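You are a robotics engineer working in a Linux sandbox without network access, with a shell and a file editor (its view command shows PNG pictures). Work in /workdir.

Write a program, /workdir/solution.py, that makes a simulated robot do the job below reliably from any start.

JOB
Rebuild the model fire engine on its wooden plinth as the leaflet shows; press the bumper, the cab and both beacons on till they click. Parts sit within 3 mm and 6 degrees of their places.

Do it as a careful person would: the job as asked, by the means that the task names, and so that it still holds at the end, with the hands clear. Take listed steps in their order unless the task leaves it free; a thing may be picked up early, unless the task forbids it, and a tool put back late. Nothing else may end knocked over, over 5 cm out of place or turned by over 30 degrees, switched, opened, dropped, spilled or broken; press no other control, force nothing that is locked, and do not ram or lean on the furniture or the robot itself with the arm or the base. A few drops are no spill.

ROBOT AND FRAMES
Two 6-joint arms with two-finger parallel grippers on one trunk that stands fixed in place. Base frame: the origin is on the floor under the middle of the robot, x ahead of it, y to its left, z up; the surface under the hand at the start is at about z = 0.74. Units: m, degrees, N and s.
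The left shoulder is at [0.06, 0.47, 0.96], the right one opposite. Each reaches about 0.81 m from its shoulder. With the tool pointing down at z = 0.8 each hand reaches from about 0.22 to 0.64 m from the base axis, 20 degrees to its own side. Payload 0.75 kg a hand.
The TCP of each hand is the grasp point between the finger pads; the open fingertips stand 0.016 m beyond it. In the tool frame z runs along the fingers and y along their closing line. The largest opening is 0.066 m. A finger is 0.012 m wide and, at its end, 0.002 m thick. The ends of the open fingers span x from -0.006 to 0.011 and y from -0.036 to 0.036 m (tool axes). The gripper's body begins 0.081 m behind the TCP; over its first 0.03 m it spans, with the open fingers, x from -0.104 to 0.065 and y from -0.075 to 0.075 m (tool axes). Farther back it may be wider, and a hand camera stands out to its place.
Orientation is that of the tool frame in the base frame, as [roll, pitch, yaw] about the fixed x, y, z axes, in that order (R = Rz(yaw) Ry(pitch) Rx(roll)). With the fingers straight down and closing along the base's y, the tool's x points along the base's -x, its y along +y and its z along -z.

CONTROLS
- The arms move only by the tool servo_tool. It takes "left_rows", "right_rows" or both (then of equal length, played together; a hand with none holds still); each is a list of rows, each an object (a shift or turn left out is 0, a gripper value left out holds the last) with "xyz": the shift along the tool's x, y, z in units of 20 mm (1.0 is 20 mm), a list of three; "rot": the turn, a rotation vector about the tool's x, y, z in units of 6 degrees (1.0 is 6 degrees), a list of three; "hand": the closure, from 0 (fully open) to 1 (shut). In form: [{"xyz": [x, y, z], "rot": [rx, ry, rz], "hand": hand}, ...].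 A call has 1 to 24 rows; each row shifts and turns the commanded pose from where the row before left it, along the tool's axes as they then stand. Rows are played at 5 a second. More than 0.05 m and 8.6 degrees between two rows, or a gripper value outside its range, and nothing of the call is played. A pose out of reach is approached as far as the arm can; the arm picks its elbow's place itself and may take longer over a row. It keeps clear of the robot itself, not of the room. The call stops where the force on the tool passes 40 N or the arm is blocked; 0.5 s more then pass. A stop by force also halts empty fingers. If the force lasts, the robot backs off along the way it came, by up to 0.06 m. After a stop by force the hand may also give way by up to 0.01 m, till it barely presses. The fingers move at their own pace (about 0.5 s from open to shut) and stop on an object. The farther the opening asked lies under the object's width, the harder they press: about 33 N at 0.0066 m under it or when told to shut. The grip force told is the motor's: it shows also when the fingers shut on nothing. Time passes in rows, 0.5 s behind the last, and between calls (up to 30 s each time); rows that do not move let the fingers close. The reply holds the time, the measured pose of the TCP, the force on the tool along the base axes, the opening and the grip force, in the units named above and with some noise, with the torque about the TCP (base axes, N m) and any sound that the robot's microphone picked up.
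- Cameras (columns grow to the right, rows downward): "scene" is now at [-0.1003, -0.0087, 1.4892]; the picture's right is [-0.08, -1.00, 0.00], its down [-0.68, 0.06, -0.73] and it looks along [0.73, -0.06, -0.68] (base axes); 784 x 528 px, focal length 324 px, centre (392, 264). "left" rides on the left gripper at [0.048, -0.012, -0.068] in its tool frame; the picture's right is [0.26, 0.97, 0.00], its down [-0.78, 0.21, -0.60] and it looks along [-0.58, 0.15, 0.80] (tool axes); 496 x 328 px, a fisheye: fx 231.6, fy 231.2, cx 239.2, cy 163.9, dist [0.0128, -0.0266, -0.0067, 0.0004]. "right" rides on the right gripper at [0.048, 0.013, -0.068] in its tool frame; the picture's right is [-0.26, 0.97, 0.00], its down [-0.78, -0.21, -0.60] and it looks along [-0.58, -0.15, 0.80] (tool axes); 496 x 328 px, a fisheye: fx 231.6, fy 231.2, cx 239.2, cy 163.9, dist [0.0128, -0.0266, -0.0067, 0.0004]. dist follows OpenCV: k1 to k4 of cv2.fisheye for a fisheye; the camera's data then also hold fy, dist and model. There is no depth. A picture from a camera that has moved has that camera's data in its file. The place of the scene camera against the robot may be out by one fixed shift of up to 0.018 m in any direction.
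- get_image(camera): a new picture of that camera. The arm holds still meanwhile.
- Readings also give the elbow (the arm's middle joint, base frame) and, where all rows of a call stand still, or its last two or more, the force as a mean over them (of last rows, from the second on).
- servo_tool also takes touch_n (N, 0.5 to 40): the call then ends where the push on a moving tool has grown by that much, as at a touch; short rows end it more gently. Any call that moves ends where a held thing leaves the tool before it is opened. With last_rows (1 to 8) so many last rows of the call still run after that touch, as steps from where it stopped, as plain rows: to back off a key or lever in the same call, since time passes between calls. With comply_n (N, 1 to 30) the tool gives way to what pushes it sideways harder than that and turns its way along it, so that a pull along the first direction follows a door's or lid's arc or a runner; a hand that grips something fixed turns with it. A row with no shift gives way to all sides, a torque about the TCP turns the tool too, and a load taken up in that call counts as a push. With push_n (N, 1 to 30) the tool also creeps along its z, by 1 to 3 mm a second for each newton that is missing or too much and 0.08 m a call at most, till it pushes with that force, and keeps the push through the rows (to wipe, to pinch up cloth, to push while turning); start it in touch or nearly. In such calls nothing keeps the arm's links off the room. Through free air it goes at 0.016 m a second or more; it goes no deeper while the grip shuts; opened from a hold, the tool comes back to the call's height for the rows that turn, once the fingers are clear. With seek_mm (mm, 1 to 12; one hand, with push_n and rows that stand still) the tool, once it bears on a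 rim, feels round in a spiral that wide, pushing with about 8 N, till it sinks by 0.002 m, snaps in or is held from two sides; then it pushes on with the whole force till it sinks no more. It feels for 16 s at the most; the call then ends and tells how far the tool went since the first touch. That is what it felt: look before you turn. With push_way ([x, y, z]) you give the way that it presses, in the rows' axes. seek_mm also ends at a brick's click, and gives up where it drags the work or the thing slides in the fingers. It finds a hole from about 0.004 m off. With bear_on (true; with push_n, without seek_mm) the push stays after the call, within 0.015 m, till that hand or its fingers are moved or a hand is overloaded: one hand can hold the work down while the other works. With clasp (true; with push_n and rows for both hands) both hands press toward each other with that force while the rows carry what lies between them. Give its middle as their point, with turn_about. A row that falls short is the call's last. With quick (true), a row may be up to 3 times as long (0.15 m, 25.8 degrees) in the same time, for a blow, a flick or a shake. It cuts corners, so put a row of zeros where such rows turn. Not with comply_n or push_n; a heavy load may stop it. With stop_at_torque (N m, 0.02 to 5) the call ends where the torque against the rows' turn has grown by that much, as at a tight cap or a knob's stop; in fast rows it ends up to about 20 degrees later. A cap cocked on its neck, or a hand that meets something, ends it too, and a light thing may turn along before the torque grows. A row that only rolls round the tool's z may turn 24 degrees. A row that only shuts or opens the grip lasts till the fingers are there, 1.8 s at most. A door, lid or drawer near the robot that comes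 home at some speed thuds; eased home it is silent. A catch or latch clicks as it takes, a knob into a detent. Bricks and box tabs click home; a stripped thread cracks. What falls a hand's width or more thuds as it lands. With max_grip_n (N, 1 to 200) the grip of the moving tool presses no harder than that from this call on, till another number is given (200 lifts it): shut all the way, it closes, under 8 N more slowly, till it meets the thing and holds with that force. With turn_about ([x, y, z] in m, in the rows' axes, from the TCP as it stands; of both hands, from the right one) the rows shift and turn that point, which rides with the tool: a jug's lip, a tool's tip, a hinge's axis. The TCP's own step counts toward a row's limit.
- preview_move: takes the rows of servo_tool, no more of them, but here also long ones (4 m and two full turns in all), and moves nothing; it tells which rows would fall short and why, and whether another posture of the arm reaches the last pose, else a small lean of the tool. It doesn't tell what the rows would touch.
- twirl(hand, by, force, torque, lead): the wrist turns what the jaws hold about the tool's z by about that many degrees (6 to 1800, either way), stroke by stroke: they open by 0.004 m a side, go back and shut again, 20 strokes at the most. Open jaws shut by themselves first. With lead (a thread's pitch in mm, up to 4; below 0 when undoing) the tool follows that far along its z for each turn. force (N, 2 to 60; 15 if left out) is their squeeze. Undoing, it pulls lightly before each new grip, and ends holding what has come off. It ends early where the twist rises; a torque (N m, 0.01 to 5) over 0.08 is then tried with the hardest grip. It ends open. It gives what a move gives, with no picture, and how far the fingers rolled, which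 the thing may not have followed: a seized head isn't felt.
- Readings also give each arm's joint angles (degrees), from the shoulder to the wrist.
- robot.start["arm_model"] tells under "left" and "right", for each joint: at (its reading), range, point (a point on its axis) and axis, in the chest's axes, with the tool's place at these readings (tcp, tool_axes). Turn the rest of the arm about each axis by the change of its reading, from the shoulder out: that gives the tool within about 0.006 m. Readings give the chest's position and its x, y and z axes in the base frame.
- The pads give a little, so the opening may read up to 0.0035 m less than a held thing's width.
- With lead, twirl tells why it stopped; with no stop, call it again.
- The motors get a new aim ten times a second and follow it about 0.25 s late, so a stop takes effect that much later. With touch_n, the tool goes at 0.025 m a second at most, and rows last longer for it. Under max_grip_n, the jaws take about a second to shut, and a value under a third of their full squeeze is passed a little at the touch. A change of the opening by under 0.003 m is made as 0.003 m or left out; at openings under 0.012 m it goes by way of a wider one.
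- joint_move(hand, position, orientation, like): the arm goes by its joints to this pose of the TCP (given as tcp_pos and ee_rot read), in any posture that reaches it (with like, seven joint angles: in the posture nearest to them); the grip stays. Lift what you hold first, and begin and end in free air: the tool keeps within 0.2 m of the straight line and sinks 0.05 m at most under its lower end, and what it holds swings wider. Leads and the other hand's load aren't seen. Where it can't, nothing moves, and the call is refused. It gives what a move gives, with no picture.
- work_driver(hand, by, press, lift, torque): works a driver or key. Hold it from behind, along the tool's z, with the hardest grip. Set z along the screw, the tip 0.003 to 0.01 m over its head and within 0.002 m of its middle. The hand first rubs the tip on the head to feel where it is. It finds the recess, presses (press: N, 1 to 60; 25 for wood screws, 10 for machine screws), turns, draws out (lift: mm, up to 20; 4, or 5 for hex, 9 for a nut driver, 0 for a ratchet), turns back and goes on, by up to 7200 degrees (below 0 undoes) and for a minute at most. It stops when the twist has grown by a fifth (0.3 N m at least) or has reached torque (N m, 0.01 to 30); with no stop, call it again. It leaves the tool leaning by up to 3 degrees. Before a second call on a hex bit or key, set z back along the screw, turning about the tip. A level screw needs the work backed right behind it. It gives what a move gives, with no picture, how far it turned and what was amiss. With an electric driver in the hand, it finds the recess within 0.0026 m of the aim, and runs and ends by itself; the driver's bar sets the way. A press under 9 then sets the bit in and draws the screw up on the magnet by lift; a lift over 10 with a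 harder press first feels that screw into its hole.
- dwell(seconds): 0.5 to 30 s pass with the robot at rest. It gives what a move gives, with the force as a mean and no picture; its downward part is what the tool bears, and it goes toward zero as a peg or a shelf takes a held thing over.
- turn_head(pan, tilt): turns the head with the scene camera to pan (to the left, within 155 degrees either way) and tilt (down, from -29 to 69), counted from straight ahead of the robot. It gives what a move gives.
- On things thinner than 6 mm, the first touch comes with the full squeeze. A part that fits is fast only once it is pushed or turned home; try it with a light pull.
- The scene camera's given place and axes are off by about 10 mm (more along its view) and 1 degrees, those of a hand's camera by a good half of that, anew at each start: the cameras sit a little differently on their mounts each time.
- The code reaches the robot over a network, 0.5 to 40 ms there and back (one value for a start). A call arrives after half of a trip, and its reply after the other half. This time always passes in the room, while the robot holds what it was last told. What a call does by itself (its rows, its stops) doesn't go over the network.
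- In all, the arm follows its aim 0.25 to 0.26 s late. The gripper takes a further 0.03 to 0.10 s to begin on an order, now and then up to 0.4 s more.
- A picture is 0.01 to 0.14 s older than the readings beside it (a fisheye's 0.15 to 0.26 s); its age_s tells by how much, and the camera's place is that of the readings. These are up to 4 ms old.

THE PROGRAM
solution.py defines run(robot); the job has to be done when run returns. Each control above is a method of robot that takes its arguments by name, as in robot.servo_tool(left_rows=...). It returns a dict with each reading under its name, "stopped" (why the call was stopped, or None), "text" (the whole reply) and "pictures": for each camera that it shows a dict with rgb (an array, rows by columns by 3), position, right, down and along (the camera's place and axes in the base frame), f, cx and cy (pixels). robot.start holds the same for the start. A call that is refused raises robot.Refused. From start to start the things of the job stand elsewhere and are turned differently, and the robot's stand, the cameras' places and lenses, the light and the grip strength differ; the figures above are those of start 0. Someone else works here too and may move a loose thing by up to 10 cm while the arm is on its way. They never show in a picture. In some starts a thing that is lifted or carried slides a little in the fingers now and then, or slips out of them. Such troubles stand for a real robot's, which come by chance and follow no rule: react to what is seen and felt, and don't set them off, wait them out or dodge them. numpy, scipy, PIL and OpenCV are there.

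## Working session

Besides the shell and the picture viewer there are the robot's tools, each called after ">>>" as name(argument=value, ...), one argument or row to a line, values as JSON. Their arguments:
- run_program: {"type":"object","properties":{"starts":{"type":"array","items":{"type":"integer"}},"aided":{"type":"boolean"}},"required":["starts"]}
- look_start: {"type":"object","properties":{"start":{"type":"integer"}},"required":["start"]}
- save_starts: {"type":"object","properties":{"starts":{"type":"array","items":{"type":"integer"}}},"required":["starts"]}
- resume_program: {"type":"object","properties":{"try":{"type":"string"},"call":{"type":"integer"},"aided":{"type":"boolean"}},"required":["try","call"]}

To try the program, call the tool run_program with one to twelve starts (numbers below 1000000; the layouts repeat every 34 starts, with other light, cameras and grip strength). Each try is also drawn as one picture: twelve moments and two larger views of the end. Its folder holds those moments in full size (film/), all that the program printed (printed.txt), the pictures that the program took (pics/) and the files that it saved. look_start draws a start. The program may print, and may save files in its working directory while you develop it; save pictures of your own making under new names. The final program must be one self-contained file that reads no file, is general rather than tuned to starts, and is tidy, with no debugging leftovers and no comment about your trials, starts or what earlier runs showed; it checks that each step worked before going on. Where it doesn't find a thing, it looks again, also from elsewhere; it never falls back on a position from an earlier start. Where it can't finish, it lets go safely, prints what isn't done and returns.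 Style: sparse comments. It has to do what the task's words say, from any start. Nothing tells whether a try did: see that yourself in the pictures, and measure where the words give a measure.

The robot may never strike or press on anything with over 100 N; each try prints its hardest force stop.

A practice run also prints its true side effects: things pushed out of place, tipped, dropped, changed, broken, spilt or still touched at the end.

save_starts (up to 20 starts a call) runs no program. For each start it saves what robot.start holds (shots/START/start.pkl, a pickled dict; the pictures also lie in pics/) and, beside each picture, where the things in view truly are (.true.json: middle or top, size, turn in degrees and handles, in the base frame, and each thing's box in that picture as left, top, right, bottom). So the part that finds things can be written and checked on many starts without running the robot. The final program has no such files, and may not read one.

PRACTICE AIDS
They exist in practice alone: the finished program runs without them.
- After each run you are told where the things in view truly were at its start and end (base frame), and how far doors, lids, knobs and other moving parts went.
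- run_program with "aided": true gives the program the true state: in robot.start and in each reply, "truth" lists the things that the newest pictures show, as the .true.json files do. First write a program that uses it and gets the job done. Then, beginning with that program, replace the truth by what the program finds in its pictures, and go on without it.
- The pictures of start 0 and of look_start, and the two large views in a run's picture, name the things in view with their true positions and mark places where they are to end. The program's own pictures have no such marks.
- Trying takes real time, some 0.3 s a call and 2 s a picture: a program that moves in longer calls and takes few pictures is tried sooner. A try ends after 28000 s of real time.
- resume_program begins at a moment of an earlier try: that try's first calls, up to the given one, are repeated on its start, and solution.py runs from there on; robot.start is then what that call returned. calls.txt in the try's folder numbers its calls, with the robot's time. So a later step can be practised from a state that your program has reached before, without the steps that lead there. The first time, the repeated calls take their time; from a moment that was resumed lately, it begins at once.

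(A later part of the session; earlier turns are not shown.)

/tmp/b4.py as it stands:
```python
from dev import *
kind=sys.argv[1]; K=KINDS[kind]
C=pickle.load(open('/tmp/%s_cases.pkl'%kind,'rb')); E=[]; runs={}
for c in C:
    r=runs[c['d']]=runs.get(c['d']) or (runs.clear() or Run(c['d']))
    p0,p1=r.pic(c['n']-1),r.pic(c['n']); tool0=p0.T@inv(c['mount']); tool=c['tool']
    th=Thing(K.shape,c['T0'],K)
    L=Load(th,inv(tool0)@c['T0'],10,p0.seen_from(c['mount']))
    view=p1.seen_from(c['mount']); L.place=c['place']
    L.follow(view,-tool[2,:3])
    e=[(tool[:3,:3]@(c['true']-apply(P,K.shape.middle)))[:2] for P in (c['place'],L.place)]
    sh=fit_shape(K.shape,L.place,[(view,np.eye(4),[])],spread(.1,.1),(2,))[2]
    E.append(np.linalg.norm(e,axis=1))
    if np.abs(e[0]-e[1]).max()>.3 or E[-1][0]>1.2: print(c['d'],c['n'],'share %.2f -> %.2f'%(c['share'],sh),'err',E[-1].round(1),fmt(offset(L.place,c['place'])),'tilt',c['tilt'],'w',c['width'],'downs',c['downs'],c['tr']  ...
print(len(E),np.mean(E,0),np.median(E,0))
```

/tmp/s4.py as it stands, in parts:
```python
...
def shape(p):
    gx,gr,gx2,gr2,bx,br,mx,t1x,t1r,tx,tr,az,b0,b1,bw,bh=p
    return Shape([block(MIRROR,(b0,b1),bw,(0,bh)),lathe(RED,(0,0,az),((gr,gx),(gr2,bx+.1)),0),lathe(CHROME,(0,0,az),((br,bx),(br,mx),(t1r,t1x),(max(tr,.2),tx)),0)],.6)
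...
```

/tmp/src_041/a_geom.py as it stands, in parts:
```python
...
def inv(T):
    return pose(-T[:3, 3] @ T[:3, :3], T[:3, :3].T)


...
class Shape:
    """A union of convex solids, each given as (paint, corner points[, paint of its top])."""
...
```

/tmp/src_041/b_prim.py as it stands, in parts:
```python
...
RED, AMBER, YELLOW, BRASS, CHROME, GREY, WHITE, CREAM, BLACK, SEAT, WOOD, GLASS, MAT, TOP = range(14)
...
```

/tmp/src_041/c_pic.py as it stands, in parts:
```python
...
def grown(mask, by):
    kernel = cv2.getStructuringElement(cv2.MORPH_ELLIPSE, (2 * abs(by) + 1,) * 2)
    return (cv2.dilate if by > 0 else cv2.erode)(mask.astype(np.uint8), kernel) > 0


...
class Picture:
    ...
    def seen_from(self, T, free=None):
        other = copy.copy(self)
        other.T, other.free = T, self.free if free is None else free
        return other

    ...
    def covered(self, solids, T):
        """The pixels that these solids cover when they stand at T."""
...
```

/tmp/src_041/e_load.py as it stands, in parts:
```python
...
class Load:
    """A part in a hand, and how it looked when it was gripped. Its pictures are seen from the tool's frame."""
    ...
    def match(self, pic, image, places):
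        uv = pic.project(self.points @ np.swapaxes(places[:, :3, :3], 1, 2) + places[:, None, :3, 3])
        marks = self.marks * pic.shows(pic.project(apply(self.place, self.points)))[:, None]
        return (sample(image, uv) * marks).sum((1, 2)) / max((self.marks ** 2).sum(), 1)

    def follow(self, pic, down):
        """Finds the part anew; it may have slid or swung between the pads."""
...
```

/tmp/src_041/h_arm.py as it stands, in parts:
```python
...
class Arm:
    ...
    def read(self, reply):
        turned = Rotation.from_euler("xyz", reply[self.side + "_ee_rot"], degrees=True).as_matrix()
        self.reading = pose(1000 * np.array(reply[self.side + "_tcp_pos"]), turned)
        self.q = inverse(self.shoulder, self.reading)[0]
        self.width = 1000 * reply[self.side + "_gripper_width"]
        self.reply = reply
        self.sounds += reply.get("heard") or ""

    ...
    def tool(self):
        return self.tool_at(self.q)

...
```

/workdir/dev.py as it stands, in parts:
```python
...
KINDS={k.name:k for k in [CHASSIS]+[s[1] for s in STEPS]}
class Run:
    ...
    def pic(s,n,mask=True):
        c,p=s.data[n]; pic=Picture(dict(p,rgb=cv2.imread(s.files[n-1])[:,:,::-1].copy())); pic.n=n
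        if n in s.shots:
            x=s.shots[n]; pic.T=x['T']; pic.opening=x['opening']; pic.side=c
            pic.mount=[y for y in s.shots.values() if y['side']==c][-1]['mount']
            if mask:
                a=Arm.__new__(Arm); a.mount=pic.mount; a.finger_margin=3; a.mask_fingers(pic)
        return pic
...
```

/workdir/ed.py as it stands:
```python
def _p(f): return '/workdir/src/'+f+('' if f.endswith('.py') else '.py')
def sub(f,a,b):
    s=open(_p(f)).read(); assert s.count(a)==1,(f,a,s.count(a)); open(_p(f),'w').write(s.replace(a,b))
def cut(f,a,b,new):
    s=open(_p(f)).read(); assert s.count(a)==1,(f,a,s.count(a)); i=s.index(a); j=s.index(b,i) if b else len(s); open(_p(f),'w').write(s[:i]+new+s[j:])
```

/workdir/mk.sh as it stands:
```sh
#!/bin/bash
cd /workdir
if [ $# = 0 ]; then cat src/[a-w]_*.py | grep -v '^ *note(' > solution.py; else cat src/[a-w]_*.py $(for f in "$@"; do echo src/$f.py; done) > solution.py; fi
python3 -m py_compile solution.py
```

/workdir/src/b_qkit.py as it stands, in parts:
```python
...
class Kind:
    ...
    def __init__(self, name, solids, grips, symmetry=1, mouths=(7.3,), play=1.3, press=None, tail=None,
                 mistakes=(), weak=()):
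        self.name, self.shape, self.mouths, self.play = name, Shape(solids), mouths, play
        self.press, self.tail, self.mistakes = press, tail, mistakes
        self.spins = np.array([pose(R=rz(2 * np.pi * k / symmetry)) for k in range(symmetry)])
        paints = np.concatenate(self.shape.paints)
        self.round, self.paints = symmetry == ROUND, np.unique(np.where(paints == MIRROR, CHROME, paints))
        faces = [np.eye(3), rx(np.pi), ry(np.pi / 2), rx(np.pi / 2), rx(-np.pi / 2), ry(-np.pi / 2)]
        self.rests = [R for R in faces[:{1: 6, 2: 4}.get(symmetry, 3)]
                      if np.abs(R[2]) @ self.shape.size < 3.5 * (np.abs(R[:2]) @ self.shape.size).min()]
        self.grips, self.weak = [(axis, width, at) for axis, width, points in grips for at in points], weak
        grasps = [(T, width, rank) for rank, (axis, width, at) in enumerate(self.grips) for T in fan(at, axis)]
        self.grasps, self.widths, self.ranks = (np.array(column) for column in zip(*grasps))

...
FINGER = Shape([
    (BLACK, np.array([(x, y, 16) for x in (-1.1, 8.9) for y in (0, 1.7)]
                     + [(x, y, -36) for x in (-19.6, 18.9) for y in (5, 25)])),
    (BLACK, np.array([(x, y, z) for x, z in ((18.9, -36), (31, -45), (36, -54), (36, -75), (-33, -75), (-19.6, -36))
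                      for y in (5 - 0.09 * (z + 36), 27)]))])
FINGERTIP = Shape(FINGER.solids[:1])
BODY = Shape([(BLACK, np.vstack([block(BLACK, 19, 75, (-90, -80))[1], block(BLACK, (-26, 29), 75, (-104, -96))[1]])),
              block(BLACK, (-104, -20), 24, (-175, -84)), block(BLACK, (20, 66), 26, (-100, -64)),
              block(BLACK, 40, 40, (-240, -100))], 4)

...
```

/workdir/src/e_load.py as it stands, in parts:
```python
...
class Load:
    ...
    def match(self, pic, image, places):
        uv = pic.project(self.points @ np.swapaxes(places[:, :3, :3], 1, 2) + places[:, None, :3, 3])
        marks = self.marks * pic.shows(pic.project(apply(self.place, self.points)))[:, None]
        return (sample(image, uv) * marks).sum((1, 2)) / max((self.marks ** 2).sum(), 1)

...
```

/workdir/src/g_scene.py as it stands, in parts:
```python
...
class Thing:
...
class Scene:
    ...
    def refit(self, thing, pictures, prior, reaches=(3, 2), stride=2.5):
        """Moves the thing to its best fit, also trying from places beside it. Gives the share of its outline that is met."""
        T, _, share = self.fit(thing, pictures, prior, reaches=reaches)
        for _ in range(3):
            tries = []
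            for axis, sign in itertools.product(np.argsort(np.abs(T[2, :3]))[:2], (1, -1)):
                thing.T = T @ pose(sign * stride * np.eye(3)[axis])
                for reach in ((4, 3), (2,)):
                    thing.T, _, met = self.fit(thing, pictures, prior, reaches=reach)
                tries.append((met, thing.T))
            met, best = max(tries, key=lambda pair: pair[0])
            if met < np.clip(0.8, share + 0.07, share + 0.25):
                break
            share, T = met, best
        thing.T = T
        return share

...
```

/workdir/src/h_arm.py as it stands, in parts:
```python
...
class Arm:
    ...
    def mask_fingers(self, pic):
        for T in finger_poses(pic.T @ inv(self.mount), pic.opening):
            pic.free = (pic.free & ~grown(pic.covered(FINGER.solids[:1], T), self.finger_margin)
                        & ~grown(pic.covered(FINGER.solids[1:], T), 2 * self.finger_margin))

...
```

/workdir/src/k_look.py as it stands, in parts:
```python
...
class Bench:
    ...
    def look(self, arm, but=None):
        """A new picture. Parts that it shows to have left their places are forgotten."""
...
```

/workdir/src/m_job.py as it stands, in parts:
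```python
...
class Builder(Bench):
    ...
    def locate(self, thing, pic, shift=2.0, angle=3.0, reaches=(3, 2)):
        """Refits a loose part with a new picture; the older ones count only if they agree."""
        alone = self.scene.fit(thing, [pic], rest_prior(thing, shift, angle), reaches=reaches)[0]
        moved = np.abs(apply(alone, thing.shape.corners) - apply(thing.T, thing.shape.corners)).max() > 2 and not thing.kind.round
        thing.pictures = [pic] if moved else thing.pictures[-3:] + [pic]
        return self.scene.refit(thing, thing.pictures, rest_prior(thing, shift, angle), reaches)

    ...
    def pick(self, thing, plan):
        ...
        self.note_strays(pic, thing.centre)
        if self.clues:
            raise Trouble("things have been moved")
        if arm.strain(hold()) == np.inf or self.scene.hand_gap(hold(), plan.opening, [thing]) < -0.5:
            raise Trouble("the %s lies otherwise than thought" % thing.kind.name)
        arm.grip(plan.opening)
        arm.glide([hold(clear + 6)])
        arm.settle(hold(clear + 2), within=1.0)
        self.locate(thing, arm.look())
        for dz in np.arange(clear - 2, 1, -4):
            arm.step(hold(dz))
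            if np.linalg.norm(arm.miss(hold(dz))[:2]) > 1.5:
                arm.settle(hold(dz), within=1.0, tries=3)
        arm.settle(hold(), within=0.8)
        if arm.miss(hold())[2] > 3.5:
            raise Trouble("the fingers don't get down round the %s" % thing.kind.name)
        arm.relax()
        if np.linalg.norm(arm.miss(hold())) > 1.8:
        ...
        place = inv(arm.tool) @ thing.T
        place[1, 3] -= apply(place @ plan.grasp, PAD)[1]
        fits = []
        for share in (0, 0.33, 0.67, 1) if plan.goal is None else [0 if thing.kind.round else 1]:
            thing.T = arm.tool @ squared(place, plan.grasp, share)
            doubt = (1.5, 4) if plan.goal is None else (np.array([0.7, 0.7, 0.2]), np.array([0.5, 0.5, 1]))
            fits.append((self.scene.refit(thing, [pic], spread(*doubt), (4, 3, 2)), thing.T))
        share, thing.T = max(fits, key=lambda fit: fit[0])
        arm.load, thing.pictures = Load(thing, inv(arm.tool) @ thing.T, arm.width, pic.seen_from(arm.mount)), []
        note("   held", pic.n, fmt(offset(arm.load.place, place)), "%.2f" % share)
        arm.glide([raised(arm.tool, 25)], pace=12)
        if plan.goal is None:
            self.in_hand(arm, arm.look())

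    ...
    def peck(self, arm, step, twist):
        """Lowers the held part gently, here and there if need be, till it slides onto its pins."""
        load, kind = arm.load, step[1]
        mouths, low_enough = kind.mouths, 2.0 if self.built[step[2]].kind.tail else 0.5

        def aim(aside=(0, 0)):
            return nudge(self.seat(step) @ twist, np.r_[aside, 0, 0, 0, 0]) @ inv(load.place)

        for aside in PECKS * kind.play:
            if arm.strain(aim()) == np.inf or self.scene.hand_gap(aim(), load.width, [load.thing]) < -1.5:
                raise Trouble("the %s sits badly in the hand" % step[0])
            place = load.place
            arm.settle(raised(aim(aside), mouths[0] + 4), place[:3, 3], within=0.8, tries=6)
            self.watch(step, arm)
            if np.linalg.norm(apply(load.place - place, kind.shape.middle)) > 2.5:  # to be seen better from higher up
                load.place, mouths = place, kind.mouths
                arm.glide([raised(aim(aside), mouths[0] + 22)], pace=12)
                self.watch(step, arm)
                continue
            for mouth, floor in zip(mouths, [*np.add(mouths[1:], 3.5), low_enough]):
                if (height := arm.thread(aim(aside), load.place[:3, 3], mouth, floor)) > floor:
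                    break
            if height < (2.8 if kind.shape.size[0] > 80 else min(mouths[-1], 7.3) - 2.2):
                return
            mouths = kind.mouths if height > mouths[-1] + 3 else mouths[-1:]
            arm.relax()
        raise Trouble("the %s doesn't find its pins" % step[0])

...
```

```bash
cd /workdir && cat > /tmp/m3.py <<'EOF'
from dev import *
from scipy.optimize import least_squares
R=np.load('/tmp/kn.npy'); 
def res(p): # signed distance of circle from tangent line
    n=np.c_[np.cos(R[:,2]),np.sin(R[:,2])]
    return ((p[:2]-R[:,:2])*n).sum(1)+p[2]
s=least_squares(res,[20,-55,10],loss='cauchy',f_scale=.3); print(s.x,np.sort(res(s.x)).round(1))
def model(M):
    n=np.c_[np.cos(R[:,2]),np.sin(R[:,2])]
    return np.sort(((np.array(M)[None]-R[:,None,:2])*n[:,None]).sum(2).max(1)).round(1)
print(model([(18.9,-36),(31,-45),(36,-54),(36,-75)]))
print(model([(18.9,-36),(27.5,-45),(31.5,-51),(32.5,-57),(32.5,-75)]))
EOF
./py /tmp/m3.py
```

```text
[ 21.99 -48.1    5.06] [-1.2 -0.9 -0.7 -0.6 -0.4 -0.4 -0.4 -0.3 -0.3 -0.2 -0.2 -0.2 -0.1 -0.1 -0.1 -0.1 -0.1 -0.1 -0.1 -0.1 -0.1 -0.  -0.   0.   0.   0.   0.   0.1  0.1  0.1  0.1  0.1  0.2  0.2  0.3  0.3  0.3  0.3  0.4
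  0.5  0.5  0.5  0.5  0.5  0.6  0.7 13.4 13.7 14.4 14.7 15.9 21.7]
[ 2.   2.3  2.7  2.8  2.9  3.   3.1  3.1  3.1  3.2  3.3  3.3  3.3  3.3  3.4  3.5  3.5  3.6  3.6  3.6  3.6  3.7  3.7  3.7  3.8  3.8  3.9  3.9  3.9  3.9  4.   4.   4.   4.1  4.1  4.1  4.2  4.3  4.4
  4.4  4.4  4.4  4.5  4.5  4.7  4.9 17.7 19.2 19.4 19.7 20.1 27. ]
[ 0.6  0.7  0.8  0.8  0.8  0.9  0.9  1.   1.   1.   1.   1.1  1.1  1.1  1.1  1.2  1.2  1.2  1.2  1.3  1.4  1.4  1.5  1.5  1.6  1.7  1.7  1.7  1.7  1.7  1.8  1.8  2.   2.   2.   2.   2.2  2.2  2.3
  2.3  2.4  2.5  3.2  3.3  3.9  4.5 17.7 19.2 19.4 19.7 20.1 27. ]
```

```bash
cd /workdir && cat > /tmp/e1.py <<'EOF'
from ed import *
sub('b_qkit',"""FINGERTIP = Shape(FINGER.solids[:1])
""","""FINGERTIP = Shape(FINGER.solids[:1])
KNUCKLE = [(BLACK, np.array([(x, y, z) for x, z in ((18.9, -36), (25.8, -44), (28, -48), (31, -75), (-33, -75), (-19.6, -36))
                             for y in (5 - 0.09 * (z + 36), 27)]))]  # the finger's root as the camera sees it
""")
sub('h_arm',"""            pic.free = (pic.free & ~grown(pic.covered(FINGER.solids[:1], T), self.finger_margin)
                        & ~grown(pic.covered(FINGER.solids[1:], T), 2 * self.finger_margin))""",
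"""            pic.free = (pic.free & ~grown(pic.covered(FINGERTIP.solids, T), self.finger_margin)
                        & ~grown(pic.covered(KNUCKLE, T), 2 * self.finger_margin))""")
EOF
./py /tmp/e1.py; cat > /tmp/m1.py <<'EOF'
from dev import *
ims=[]
for a in sys.argv[1:]:
    d,n=a.split(':'); r=Run(d.replace('_','_start'))
    if not n.isdigit(): n=[k for k,x in r.shots.items() if x['side'][0]==n[0] and (x['opening']>60 if n[1]=='o' else 8<x['opening']<14)][-1]
    p=r.pic(int(n)); im=p.rgb.copy().astype(float)*1.3; m=~p.free; im[m&~grown(m,-1)]=[255,0,0]
    ims.append(np.clip(im,0,255).astype(np.uint8))
cv2.imwrite('v/a.png',np.vstack([np.hstack(ims[i:i+3]) for i in range(0,len(ims),3)])[:,:,::-1])
EOF
./py /tmp/m1.py 043_209:108 043_209:ro 041_165:rc 041_165:ro 039_182:lc 039_182:lo 042_200:lc 042_200:lo 040_156:rc 040_156:ro 043_209:lc 043_209:lo
```

```text
(no output)
```

View /workdir/v/a.png

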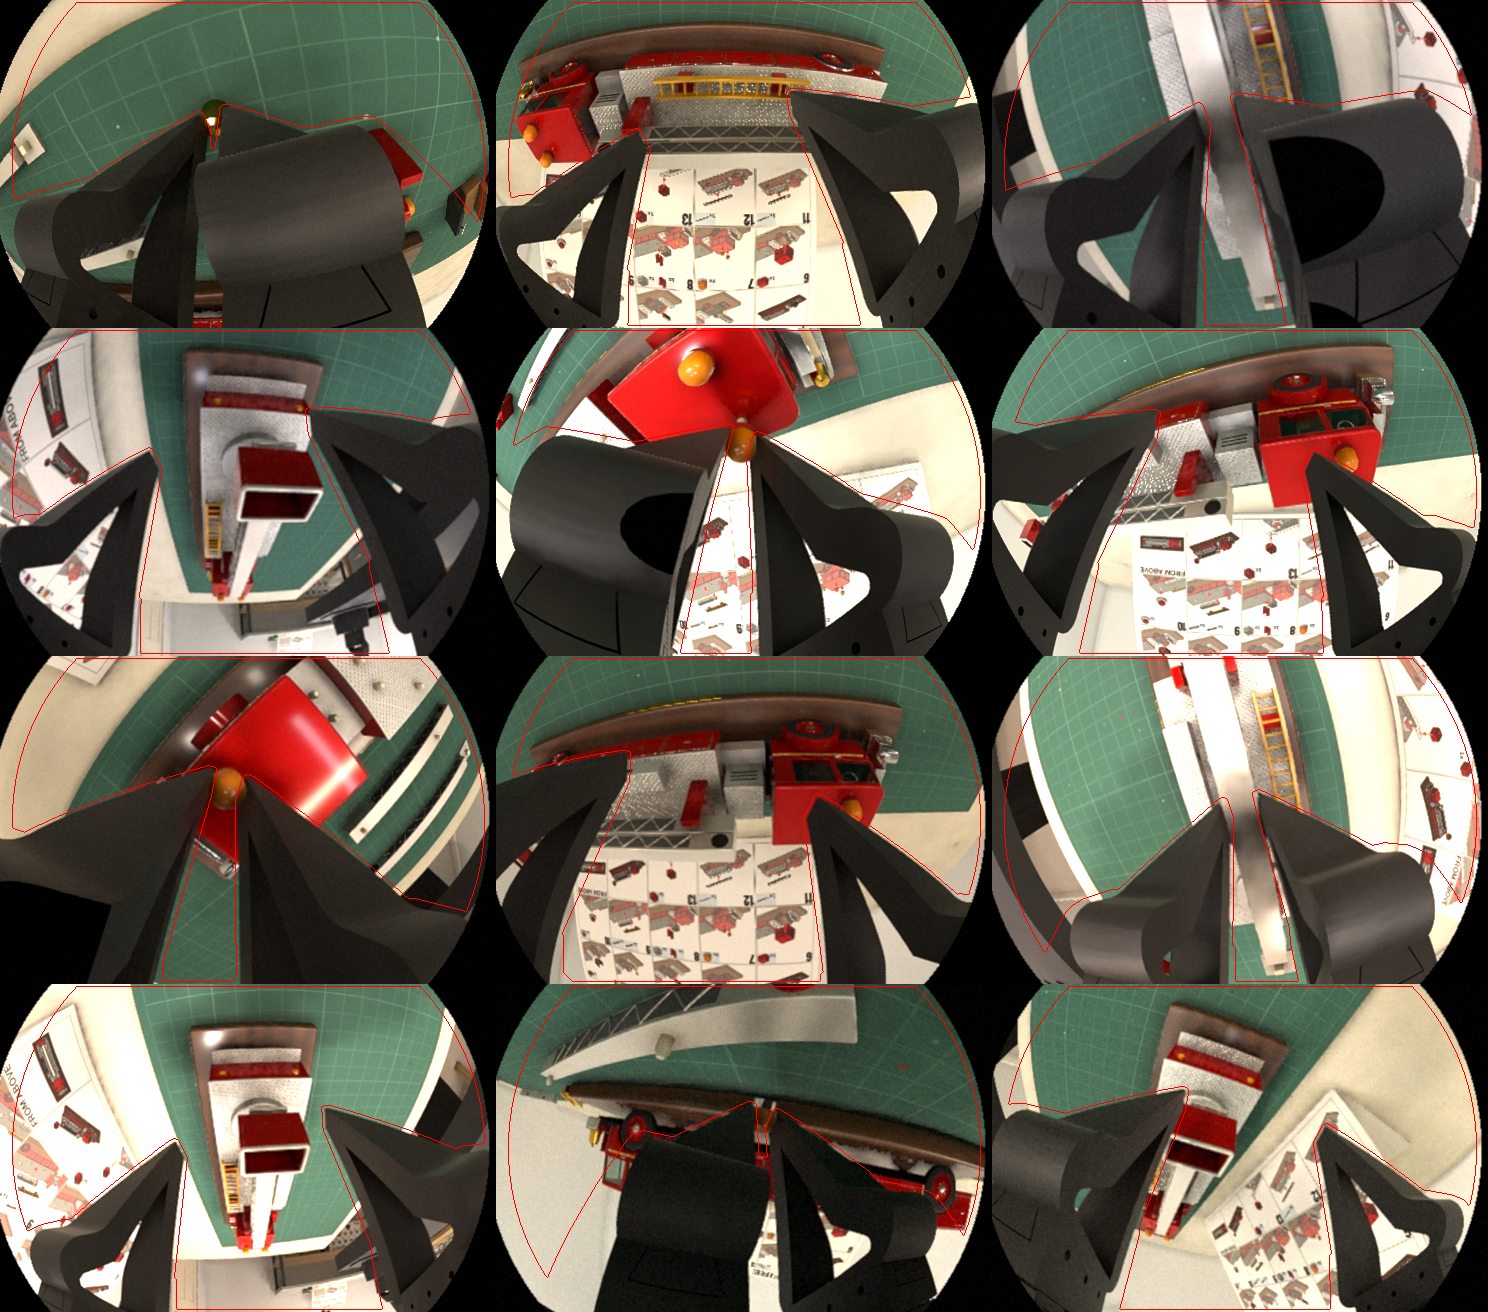

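```bash
cd /workdir && cat > /tmp/h1.py <<'EOF'
import glob,re,numpy as np,collections
R=collections.defaultdict(list)
for f in sorted(glob.glob('runs/04[0-3]*/notes.txt')+glob.glob('runs/03[5-79]*/notes.txt')):
    txt=open(f).read()
    for blk in re.split(r'(?=\[\d+\] PLAN )',txt):
        m=re.match(r'\[\d+\] PLAN (.*?) (left|right) cost',blk)
        d=re.findall(r'down \S+ \[(.*?)\]',blk)
        if not(m and d): continue
        h=float(d[-1].split()[2]); bad="doesn't sit" in blk or 'find its pins' in blk
        R[m[1].split()[-1] if 'beacon' in m[1] else m[1]].append((h,bad,f[5:8]+f[14:17],len(d)))
for k,v in R.items():
    v.sort(); print(k,len(v),'median %.1f'%v[len(v)//2][0],' '.join('%.1f%s'%(h,'!'+n if b else '') for h,b,n,_ in v if h>1.5 or b))
EOF
./py /tmp/h1.py
```

```text
bumper 41 median 1.0 1.5 1.6 1.7
headlight panel 42 median 0.1 0.2!041164 1.9 2.7
siren 39 median 0.2 
bell 42 median 0.3 -1.4!043209 1.5 2.6!043209 2.7 3.0!043208 3.1 3.4 4.0 4.1!042202 7.0!040155
interior 37 median 0.2 
cab 36 median 1.3 1.6 1.6 1.7 2.4 3.2 4.4 4.7 4.8 5.0
beacon 74 median 1.0 1.6 1.6 1.6 1.6 1.6 1.7 1.7 1.8 1.9!043209 1.9 2.1 2.4 2.4 3.9!043209
engine cover 36 median 0.2 4.8 5.0
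cradle 35 median 0.1 4.9
ladder 35 median -0.1 2.0
locker 36 median 0.4 6.3!037174 6.7!037174
turret 34 median 0.5 
main boom 34 median 0.7 
basket boom 34 median 0.2 
basket 34 median 0.9 1.5 1.6 1.7 1.7 1.8 1.8 1.8 3.3
```

```bash
cd /workdir && cat > /tmp/e2.py <<'EOF'
from ed import *
sub('e_load',"max((self.marks ** 2).sum(), 1)","max((self.marks ** 2).sum(), 40)")
sub('g_scene',"if met < np.clip(0.8, share + 0.07, share + 0.25):","if met < max(np.clip(0.8, share + 0.07, share + 0.25), 0.45):")
sub('b_qkit',"""        self.press, self.tail, self.mistakes = press, tail, mistakes
""","""        self.press, self.tail, self.mistakes, self.small = press, tail, mistakes, self.shape.radius < 15
""")
sub('m_job',"if height < (2.8 if kind.shape.size[0] > 80 else min(mouths[-1], 7.3) - 2.2):","if height < (2.8 if kind.small or kind.shape.size[0] > 80 else min(mouths[-1], 7.3) - 2.2):")
sub('m_job',"""        self.locate(thing, arm.look())
        for dz in np.arange(clear - 2, 1, -4):""","""        self.locate(thing, pic := arm.look())
        before = Load(thing, inv(arm.tool) @ thing.T, plan.width, pic.seen_from(arm.mount))
        for dz in np.arange(clear - 2, 1, -4):""")
sub('m_job',"""        arm.load, thing.pictures = Load(thing, inv(arm.tool) @ thing.T, arm.width, pic.seen_from(arm.mount)), []
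""","""        if thing.kind.small and plan.goal is not None:
            before.place = inv(arm.tool) @ thing.T
            before.follow(pic.seen_from(arm.mount), -arm.tool[2, :3])
            thing.T = arm.tool @ before.place
        arm.load, thing.pictures = Load(thing, inv(arm.tool) @ thing.T, arm.width, pic.seen_from(arm.mount)), []
""")
EOF
./py /tmp/e2.py; cat > /tmp/q.py <<'EOF'
from dev import *
print([(k,round(K.shape.radius,1)) for k,K in KINDS.items()])
for kind in ('bell','beacon','siren'):
    C=pickle.load(open('/tmp/%s_cases.pkl'%kind,'rb')); out=[]; K=KINDS[kind]
    for c in C[-12:]:
        r=Run(c['d']); p1=r.pic(c['n']); L=Load(Thing(K.shape,c['T0'],K),c['place'],10,p1.seen_from(c['mount'])); out.append(round(float((L.marks**2).sum())))
    print(kind,out)
EOF
./py /tmp/q.py
```

```text
[('chassis', np.float64(206.8)), ('bumper', np.float64(40.7)), ('panel', np.float64(22.5)), ('siren', np.float64(12.7)), ('bell', np.float64(10.5)), ('interior', np.float64(34.7)), ('cab', np.float64(55.7)), ('beacon', np.float64(9.1)), ('cover', np.float64(24.3)), ('cradle', np.float64(25.4)), ('ladder', np.float64(52.8)), ('locker', np.float64(46.3)), ('turret', np.float64(29.2)), ('main boom', np.float64(98.1)), ('basket boom', np.float64(115.1)), ('basket', np.float64(25.2))]
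bell [489, 534, 527, 459, 493, 469, 436, 424, 441, 412, 285, 479]
beacon [349, 364, 355, 360, 377, 296, 285, 333, 269, 259, 363, 375]
siren [541, 551, 533, 554, 481, 545, 530, 512, 552, 554, 543, 567]
```

```bash
cd /workdir && ./py /tmp/b4.py bell | tail -8; ./mk.sh x_log && (timeout 500 ./py fake2.py 11 2>&1 | tail -1)
```

```text
042_start205 86 share 0.23 -> 0.50 err [1.4 1.1] [ 2.49  0.04 -2.19  0.05  0.    0.04] tilt 3 w 11.6 downs 37 
043_start208 88 share 0.34 -> 0.62 err [1.1 0.6] [ 0.51 -0.01  0.25 -0.02 -0.17 -0.01] tilt 1 w 10.6 downs 0 True
043_start208 117 share 0.22 -> 0.45 err [2.1 0.8] [1.77 0.01 0.16 0.01 0.02 0.01] tilt 4 w 9.7 downs 143 True
043_start209 108 share 0.29 -> 0.67 err [2.3 1.1] [-2.03 -0.02 -0.01 -0.01  0.02  0.  ] tilt 1 w 9.7 downs 20 True
043_start209 143 share 0.30 -> 0.28 err [2.5 0.6] [-1.94  0.    0.51 -0.   -0.    0.  ] tilt 0 w 9.7 downs 41 True
043_start209 188 share 0.00 -> 0.52 err [1.8 0.8] [ 1.24 -0.01  0.53 -0.01  0.02 -0.  ] tilt 1 w 9.7 downs 21 
043_start211 62 share 0.58 -> 0.74 err [0.7 0.3] [ 0.48  0.   -0.28  0.    1.05 -0.  ] tilt 0 w 9.7 downs 15 
37 [1.16 0.95] [0.91 0.79]
built 16 calls 1703 pictures 308 troubles []
```

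>>> run_program(
  starts=[210,209,212,213,214,215],
  aided=true,
)

```text
start 210: the program ran to its end; ended at 1567 s after 1349 calls; force stops 0; side effects: none; picture: runs/044_start210/film.png
truly, at the start (base frame, m): fire engine chassis middle [0.511, -0.047, 0.784], turned -90.0 degrees; headlight panel middle [0.711, 0.289, 0.749], turned -64.0 degrees; siren middle [0.507, 0.324, 0.758], turned -71.0 degrees; cab interior middle [0.42, 0.192, 0.765], turned -104.0 degrees; engine cover middle [0.315, 0.294, 0.761], turned 81.0 degrees; tool locker middle [0.624, -0.342, 0.753], turned 135.0 degrees; yellow ladder middle [0.509, -0.33, 0.755], turned 60.0 degrees; boom cradle middle [0.493, -0.463, 0.767], turned -11.0 degrees; boom turret middle [0.333, -0.27, 0.764], turned -28.0 degrees; main boom middle [0.401, -0.052, 0.758], turned -88.0 degrees; basket boom middle [0.318, -0.097, 0.754], turned 94.0 degrees; rescue basket middle [0.362, -0.344, 0.76], turned 179.0 degrees; front bumper middle [0.561, 0.262, 0.756], turned -120.0 degrees; fire engine cab middle [0.427, 0.278, 0.778], turned -40.0 degrees; amber beacon middle [0.36, 0.161, 0.755], turned 121.0 degrees; green work board middle [0.439, -0.047, 0.744], turned -90.0 degrees
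truly, at the end (base frame, m): fire engine chassis middle [0.511, -0.047, 0.784], turned -90.0 degrees; headlight panel middle [0.511, 0.11, 0.8], turned -90.0 degrees; siren middle [0.481, 0.116, 0.8], turned -92.0 degrees; cab interior middle [0.512, 0.074, 0.801], turned -90.0 degrees; engine cover middle [0.511, 0.01, 0.809], turned 89.0 degrees; tool locker middle [0.483, -0.087, 0.819], turned -90.0 degrees; boom cradle middle [0.511, -0.021, 0.831], turned -90.0 degrees; boom turret middle [0.511, -0.177, 0.828], turned -90.0 degrees; main boom middle [0.511, -0.092, 0.848], turned -90.0 degrees; basket boom middle [0.512, -0.109, 0.858], turned -90.0 degrees; rescue basket middle [0.512, -0.209, 0.868], turned -91.0 degrees; front bumper middle [0.511, 0.117, 0.788], turned -90.0 degrees; fire engine cab middle [0.511, 0.065, 0.814], turned -90.0 degrees; amber beacon middle [0.527, 0.075, 0.845], turned 165.0 degrees; amber beacon middle [0.495, 0.075, 0.845], turned -64.0 degrees
built 16 calls 1349 pictures 163 troubles []

start 209: the program ran to its end; ended at 2381 s after 1865 calls; force stops 0; side effects: none; picture: runs/044_start209/film.png
truly, at the start (base frame, m): fire engine chassis middle [0.52, -0.043, 0.784], turned 92.0 degrees; headlight panel middle [0.511, 0.192, 0.757], turned -2.0 degrees; brass bell middle [0.584, 0.301, 0.756], turned -54.0 degrees; siren middle [0.545, 0.283, 0.758], turned 94.0 degrees; cab interior middle [0.441, 0.206, 0.765], turned 111.0 degrees; engine cover middle [0.325, 0.22, 0.761], turned -55.0 degrees; tool locker middle [0.536, -0.435, 0.755], turned 65.0 degrees; yellow ladder middle [0.526, -0.297, 0.755], turned -43.0 degrees; boom cradle middle [0.361, 0.088, 0.767], turned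 92.0 degrees; boom turret middle [0.424, -0.468, 0.764], turned -18.0 degrees; main boom middle [0.403, -0.118, 0.758], turned 106.0 degrees; basket boom middle [0.303, -0.21, 0.754], turned 94.0 degrees; rescue basket middle [0.311, -0.415, 0.76], turned -11.0 degrees; front bumper middle [0.715, 0.232, 0.748], turned 161.0 degrees; fire engine cab middle [0.412, 0.294, 0.778], turned -97.0 degrees; amber beacon middle [0.411, 0.119, 0.755], turned -84.0 degrees
truly, at the end (base frame, m): fire engine chassis middle [0.52, -0.043, 0.784], turned 91.0 degrees; headlight panel middle [0.524, -0.2, 0.8], turned 91.0 degrees; cab interior middle [0.523, -0.164, 0.801], turned 92.0 degrees; engine cover middle [0.522, -0.1, 0.809], turned -89.0 degrees; tool locker middle [0.547, -0.003, 0.819], turned 91.0 degrees; yellow ladder middle [0.491, -0.004, 0.819], turned -89.0 degrees; boom cradle middle [0.521, -0.069, 0.831], turned 91.0 degrees; boom turret middle [0.517, 0.087, 0.828], turned -179.0 degrees; main boom middle [0.519, 0.001, 0.848], turned 91.0 degrees; basket boom middle [0.518, 0.019, 0.858], turned 91.0 degrees; rescue basket middle [0.516, 0.118, 0.868], turned 91.0 degrees; front bumper middle [0.524, -0.207, 0.788], turned 92.0 degrees; fire engine cab middle [0.523, -0.156, 0.814], turned 92.0 degrees; amber beacon middle [0.507, -0.166, 0.845], turned -127.0 degrees; amber beacon middle [0.539, -0.165, 0.845], turned -135.0 degrees
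built 16 calls 1865 pictures 228 troubles [' bumper the grip on the bumper missed']

start 212: the program ran to its end; ended at 1545 s after 1269 calls; force stops 0; side effects: none; picture: runs/044_start212/film.png
truly, at the start (base frame, m): fire engine chassis middle [0.505, -0.054, 0.784], turned -91.0 degrees; headlight panel middle [0.678, 0.242, 0.749], turned -12.0 degrees; brass bell middle [0.509, 0.285, 0.756], turned -63.0 degrees; siren middle [0.504, 0.247, 0.758], turned -115.0 degrees; cab interior middle [0.571, 0.396, 0.763], turned -92.0 degrees; engine cover middle [0.387, 0.396, 0.759], turned -130.0 degrees; tool locker middle [0.478, -0.31, 0.755], turned -9.0 degrees; yellow ladder middle [0.65, -0.392, 0.747], turned -162.0 degrees; boom cradle middle [0.309, -0.329, 0.767], turned 71.0 degrees; boom turret middle [0.459, -0.456, 0.764], turned -5.0 degrees; main boom middle [0.395, -0.058, 0.758], turned -88.0 degrees; basket boom middle [0.325, -0.067, 0.754], turned -90.0 degrees; rescue basket middle [0.355, -0.403, 0.76], turned 40.0 degrees; front bumper middle [0.575, 0.3, 0.756], turned 91.0 degrees; fire engine cab middle [0.438, 0.284, 0.778], turned 108.0 degrees; amber beacon middle [0.338, 0.215, 0.755], turned -151.0 degrees
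truly, at the end (base frame, m): fire engine chassis middle [0.505, -0.054, 0.784], turned -91.0 degrees; headlight panel middle [0.507, 0.103, 0.8], turned -90.0 degrees; siren middle [0.477, 0.109, 0.8], turned -91.0 degrees; cab interior middle [0.507, 0.067, 0.801], turned -91.0 degrees; engine cover middle [0.506, 0.003, 0.809], turned -91.0 degrees; tool locker middle [0.477, -0.094, 0.819], turned 89.0 degrees; boom cradle middle [0.506, -0.028, 0.831], turned -91.0 degrees; boom turret middle [0.503, -0.184, 0.828], turned -1.0 degrees; main boom middle [0.505, -0.1, 0.848], turned -91.0 degrees; basket boom middle [0.505, -0.117, 0.858], turned -91.0 degrees; rescue basket middle [0.504, -0.217, 0.868], turned 89.0 degrees; front bumper middle [0.507, 0.11, 0.788], turned -91.0 degrees; fire engine cab middle [0.507, 0.058, 0.814], turned -91.0 degrees; amber beacon middle [0.491, 0.068, 0.845], turned 15.0 degrees
built 16 calls 1269 pictures 151 troubles []

start 213: the program ran to its end; ended at 1809 s after 1426 calls; force stops 0; side effects: none; picture: runs/044_start213/film.png
truly, at the start (base frame, m): fire engine chassis middle [0.561, -0.047, 0.784], turned -90.0 degrees; headlight panel middle [0.539, 0.178, 0.757], turned -87.0 degrees; brass bell middle [0.652, 0.12, 0.756], turned 69.0 degrees; siren middle [0.671, 0.209, 0.75], turned -100.0 degrees; cab interior middle [0.365, 0.265, 0.765], turned -55.0 degrees; engine cover middle [0.35, 0.18, 0.761], turned 40.0 degrees; tool locker middle [0.636, -0.394, 0.755], turned 14.0 degrees; yellow ladder middle [0.671, -0.318, 0.752], turned -42.0 degrees; boom cradle middle [0.476, -0.311, 0.767], turned 105.0 degrees; boom turret middle [0.499, -0.476, 0.764], turned -43.0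 degrees; main boom middle [0.451, -0.052, 0.758], turned -88.0 degrees; basket boom middle [0.369, -0.111, 0.754], turned -105.0 degrees; rescue basket middle [0.395, -0.449, 0.76], turned 135.0 degrees; front bumper middle [0.611, 0.25, 0.756], turned -169.0 degrees; fire engine cab middle [0.473, 0.386, 0.778], turned -145.0 degrees; green work board middle [0.489, -0.047, 0.744], turned -90.0 degrees
truly, at the end (base frame, m): fire engine chassis middle [0.56, -0.046, 0.784], turned -90.0 degrees; headlight panel middle [0.559, 0.111, 0.8], turned -90.0 degrees; brass bell middle [0.589, 0.116, 0.799], turned 142.0 degrees; siren middle [0.529, 0.116, 0.8], turned -91.0 degrees; cab interior middle [0.56, 0.075, 0.801], turned -90.0 degrees; engine cover middle [0.56, 0.01, 0.809], turned -90.0 degrees; tool locker middle [0.532, -0.087, 0.819], turned 90.0 degrees; boom cradle middle [0.56, -0.02, 0.831], turned -90.0 degrees; boom turret middle [0.561, -0.176, 0.828], turned -90.0 degrees; main boom middle [0.561, -0.091, 0.848], turned -90.0 degrees; basket boom middle [0.561, -0.108, 0.858], turned -90.0 degrees; rescue basket middle [0.562, -0.208, 0.868], turned 90.0 degrees; front bumper middle [0.559, 0.117, 0.788], turned -90.0 degrees; fire engine cab middle [0.559, 0.066, 0.814], turned -90.0 degrees
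built 16 calls 1426 pictures 176 troubles [' bumper things have been moved', ' cab the cab slipped out']

start 214: the program ran to its end; ended at 2068 s after 1516 calls; force stops 0; side effects: none; picture: runs/044_start214/film.png
truly, at the start (base frame, m): fire engine chassis middle [0.461, -0.097, 0.784], turned -90.0 degrees; headlight panel middle [0.568, 0.27, 0.755], turned 93.0 degrees; brass bell middle [0.46, 0.176, 0.756], turned -31.0 degrees; cab interior middle [0.333, 0.226, 0.765], turned 89.0 degrees; engine cover middle [0.271, 0.146, 0.761], turned -15.0 degrees; tool locker middle [0.53, -0.481, 0.755], turned 55.0 degrees; yellow ladder middle [0.444, -0.392, 0.755], turned -88.0 degrees; boom cradle middle [0.357, -0.282, 0.767], turned 15.0 degrees; boom turret middle [0.349, -0.532, 0.764], turned -152.0 degrees; main boom middle [0.351, -0.102, 0.758], turned -88.0 degrees; basket boom middle [0.281, -0.112, 0.754], turned -89.0 degrees; rescue basket middle [0.278, -0.482, 0.76], turned -172.0 degrees; front bumper middle [0.55, 0.201, 0.756], turned -155.0 degrees; fire engine cab middle [0.396, 0.319, 0.778], turned 162.0 degrees; amber beacon middle [0.322, 0.176, 0.755], turned 93.0 degrees; amber beacon middle [0.262, -0.247, 0.755], turned 87.0 degrees
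truly, at the end (base frame, m): fire engine chassis middle [0.459, -0.098, 0.784], turned -90.0 degrees; headlight panel middle [0.459, 0.059, 0.8], turned -90.0 degrees; brass bell middle [0.489, 0.065, 0.799], turned 151.0 degrees; siren middle [0.429, 0.064, 0.8], turned -90.0 degrees; cab interior middle [0.459, 0.023, 0.801], turned -90.0 degrees; engine cover middle [0.459, -0.041, 0.809], turned -90.0 degrees; tool locker middle [0.432, -0.138, 0.819], turned 90.0 degrees; boom cradle middle [0.46, -0.072, 0.831], turned -90.0 degrees; boom turret middle [0.46, -0.229, 0.828], turned -180.0 degrees; main boom middle [0.459, -0.144, 0.848], turned -90.0 degrees; basket boom middle [0.459, -0.161, 0.858], turned -90.0 degrees; rescue basket middle [0.459, -0.262, 0.868], turned -90.0 degrees; front bumper middle [0.459, 0.065, 0.788], turned -90.0 degrees; fire engine cab middle [0.459, 0.014, 0.814], turned -90.0 degrees; amber beacon middle [0.443, 0.024, 0.845], turned 155.0 degrees; amber beacon middle [0.475, 0.023, 0.845], turned -82.0 degrees
built 16 calls 1516 pictures 193 troubles [' headlight panel things have been moved']

start 215: the program ran to its end; ended at 1661 s after 1412 calls; force stops 0; side effects: none; picture: runs/044_start215/film.png
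truly, at the start (base frame, m): fire engine chassis middle [0.507, -0.07, 0.784], turned -91.0 degrees; headlight panel middle [0.6, 0.033, 0.757], turned -179.0 degrees; brass bell middle [0.593, 0.132, 0.756], turned 89.0 degrees; siren middle [0.587, 0.194, 0.758], turned 152.0 degrees; cab interior middle [0.315, 0.172, 0.765], turned -73.0 degrees; engine cover middle [0.326, 0.062, 0.761], turned -106.0 degrees; tool locker middle [0.602, -0.422, 0.755], turned 171.0 degrees; yellow ladder middle [0.487, -0.365, 0.755], turned -88.0 degrees; boom cradle middle [0.292, -0.272, 0.767], turned -41.0 degrees; boom turret middle [0.495, -0.464, 0.764], turned -130.0 degrees; main boom middle [0.397, -0.074, 0.758], turned -88.0 degrees; basket boom middle [0.327, -0.083, 0.754], turned -90.0 degrees; rescue basket middle [0.339, -0.427, 0.76], turned 33.0 degrees; front bumper middle [0.559, 0.308, 0.756], turned 55.0 degrees; fire engine cab middle [0.412, 0.39, 0.776], turned -101.0 degrees; amber beacon middle [0.461, 0.2, 0.755], turned -5.0 degrees
truly, at the end (base frame, m): fire engine chassis middle [0.507, -0.07, 0.784], turned -91.0 degrees; headlight panel middle [0.509, 0.087, 0.8], turned -91.0 degrees; brass bell middle [0.539, 0.092, 0.799], turned 157.0 degrees; siren middle [0.48, 0.093, 0.8], turned -92.0 degrees; cab interior middle [0.509, 0.051, 0.801], turned -91.0 degrees; engine cover middle [0.508, -0.013, 0.809], turned -91.0 degrees; tool locker middle [0.479, -0.11, 0.819], turned -91.0 degrees; boom cradle middle [0.508, -0.044, 0.831], turned -91.0 degrees; boom turret middle [0.506, -0.2, 0.828], turned -91.0 degrees; main boom middle [0.507, -0.115, 0.848], turned -91.0 degrees; basket boom middle [0.507, -0.132, 0.858], turned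 -91.0 degrees; rescue basket middle [0.506, -0.232, 0.868], turned 89.0 degrees; front bumper middle [0.509, 0.094, 0.788], turned -91.0 degrees; fire engine cab middle [0.509, 0.042, 0.814], turned -91.0 degrees; amber beacon middle [0.493, 0.052, 0.845], turned -22.0 degrees; amber beacon middle [0.525, 0.051, 0.845], turned 14.0 degrees
built 16 calls 1412 pictures 159 troubles []
```

```bash
cd /workdir; ./py fin.py 044 2>&1 | cut -c1-400; cat fin.py | head -40
```

```text
044_start209 16 snaps 5 maxerr 2.0 []
044_start210 16 snaps 4 maxerr 1.4 []
044_start212 16 snaps 4 maxerr 1.9 []
044_start213 16 snaps 4 maxerr 2.3 []
044_start214 16 snaps 4 maxerr 233.8 ['right beacon [-150.2 -155.1  -89.8] yaw 0 tilt 0']
044_start215 16 snaps 4 maxerr 2.0 []
# last truth of every part against its seat: fin.py glob
from dev import *
N={'bumper':'front bumper','headlight panel':'headlight panel','siren':'siren','bell':'brass bell','interior':'cab interior','cab':'fire engine cab','left beacon':'amber beacon','right beacon':'amber beacon','cradle':'boom cradle','engine cover':'engine cover','ladder':'yellow ladder','locker':'tool locker','turret':'boom turret','main boom':'main boom','basket boom':'basket boom','basket':'rescue basket','chassis':'fire engine chassis'}
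for d in sorted(sum((glob.glob('runs/%s*/log.pkl'%a) for a in sys.argv[1:]),[])):
    log=pickle.load(open(d,'rb'))['log']; tr={}; got={}; seats={'chassis':np.zeros(3)}
    for name,kind,car,at in STEPS: seats[name]=seats[car]+at
    for _,_,r in log:
        for t in r.get('truth') or []:
            tr[t['name']]=t
        for t in r.get('truth') or []:
            for name,kind,car,at in STEPS:
                if N[name]==t['name'] and N['chassis'] in tr:
                    c=tr[N['chassis']]; e=(np.array(t['centre'])-c['centre'])*1000@rz(c['yaw']*DEG)-(seats[name]+kind.shape.middle-CHASSIS.shape.middle)
                    if 'beacon' in name and np.abs(e).max()>10 and name in got: continue
                    fold=360/len(kind.spins); got[name]=(e,(t['yaw']-c['yaw']+fold/2)%fold-fold/2 if not kind.round else 0,t.get('tilt',0))
    bad=['%s %s yaw %.0f tilt %s'%(k,e.round(1),y,t) for k,(e,y,t) in got.items() if np.linalg.norm(e)>2.6 or abs(y)>3 or t>2]
    print(d[5:-8],len(got),'snaps',sum('snap' in (r.get('heard') or '') for _,_,r in log),'maxerr %.1f'%max(np.linalg.norm(e) for e,_,_ in got.values()),bad)
```

```bash
cd /workdir && cp -r src /tmp/src_044 && ./mk.sh && wc solution.py && cat > /tmp/lint.py <<'EOF'
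import ast,re,collections
src=open('/workdir/solution.py').read(); tree=ast.parse(src)
words=collections.Counter(re.findall(r'[A-Za-z_]\w*',src))
for n in ast.walk(tree):
    if isinstance(n,(ast.FunctionDef,ast.ClassDef)):
        if words[n.name]<2 and not n.name.startswith('__') and n.name!='run': print('unused def',n.name)
    if isinstance(n,ast.FunctionDef):
        st=collections.Counter(); ld=collections.Counter()
        for m in ast.walk(n):
            if isinstance(m,ast.Name): (st if isinstance(m.ctx,ast.Store) else ld)[m.id]+=1
        for a in n.args.args: st[a.arg]+=1
        for k in st:
            if not ld[k] and k not in('_','self'): print('unused local',n.name,k)
for n in tree.body:
    if isinstance(n,ast.Assign):
        for m in ast.walk(n):
            if isinstance(m,ast.Name) and isinstance(m.ctx,ast.Store) and words[m.id]<2: print('unused const',m.id)
    if isinstance(n,(ast.Import,ast.ImportFrom)):
        for a in n.names:
            if words[(a.asname or a.name)]<2: print('unused import',a.name)
at=collections.defaultdict(lambda:[0,0])
for m in ast.walk(tree):
    if isinstance(m,ast.Attribute): at[m.attr][isinstance(m.ctx,ast.Load)]+=1
print('attr never read',[k for k,v in at.items() if v[0] and not v[1]])
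L=src.split('\n')
print(collections.Counter(min(len(l)//10*10,150) for l in L if len(l)>110))
EOF
python3 /tmp/lint.py; sed -n 1,30p src/a_geom.py
```

```text
  2680  17607 137180 solution.py
unused local watch share
attr never read []
Counter({110: 100, 120: 52, 130: 28, 140: 3})
"""Builds the model fire engine on its plinth, step by step as the leaflet shows.

Lengths are in mm, angles in radians, poses are 4 x 4 matrices. The world frame lies in the
middle of the work board's top; the board's printed grid tells where a hand camera truly is.
"""
import contextlib
import copy
import functools
import itertools
from collections import Counter

import cv2
import numpy as np
from scipy.optimize import linear_sum_assignment
from scipy.spatial import ConvexHull, KDTree
from scipy.spatial.transform import Rotation

DEG = np.pi / 180
UP = np.array([0.0, 0.0, 1.0])


# Geometry

def rx(a):
    c, s = np.cos(a), np.sin(a)
    return np.array([[1, 0, 0], [0, c, -s], [0, s, c]])


def ry(a):
    c, s = np.cos(a), np.sin(a)
```

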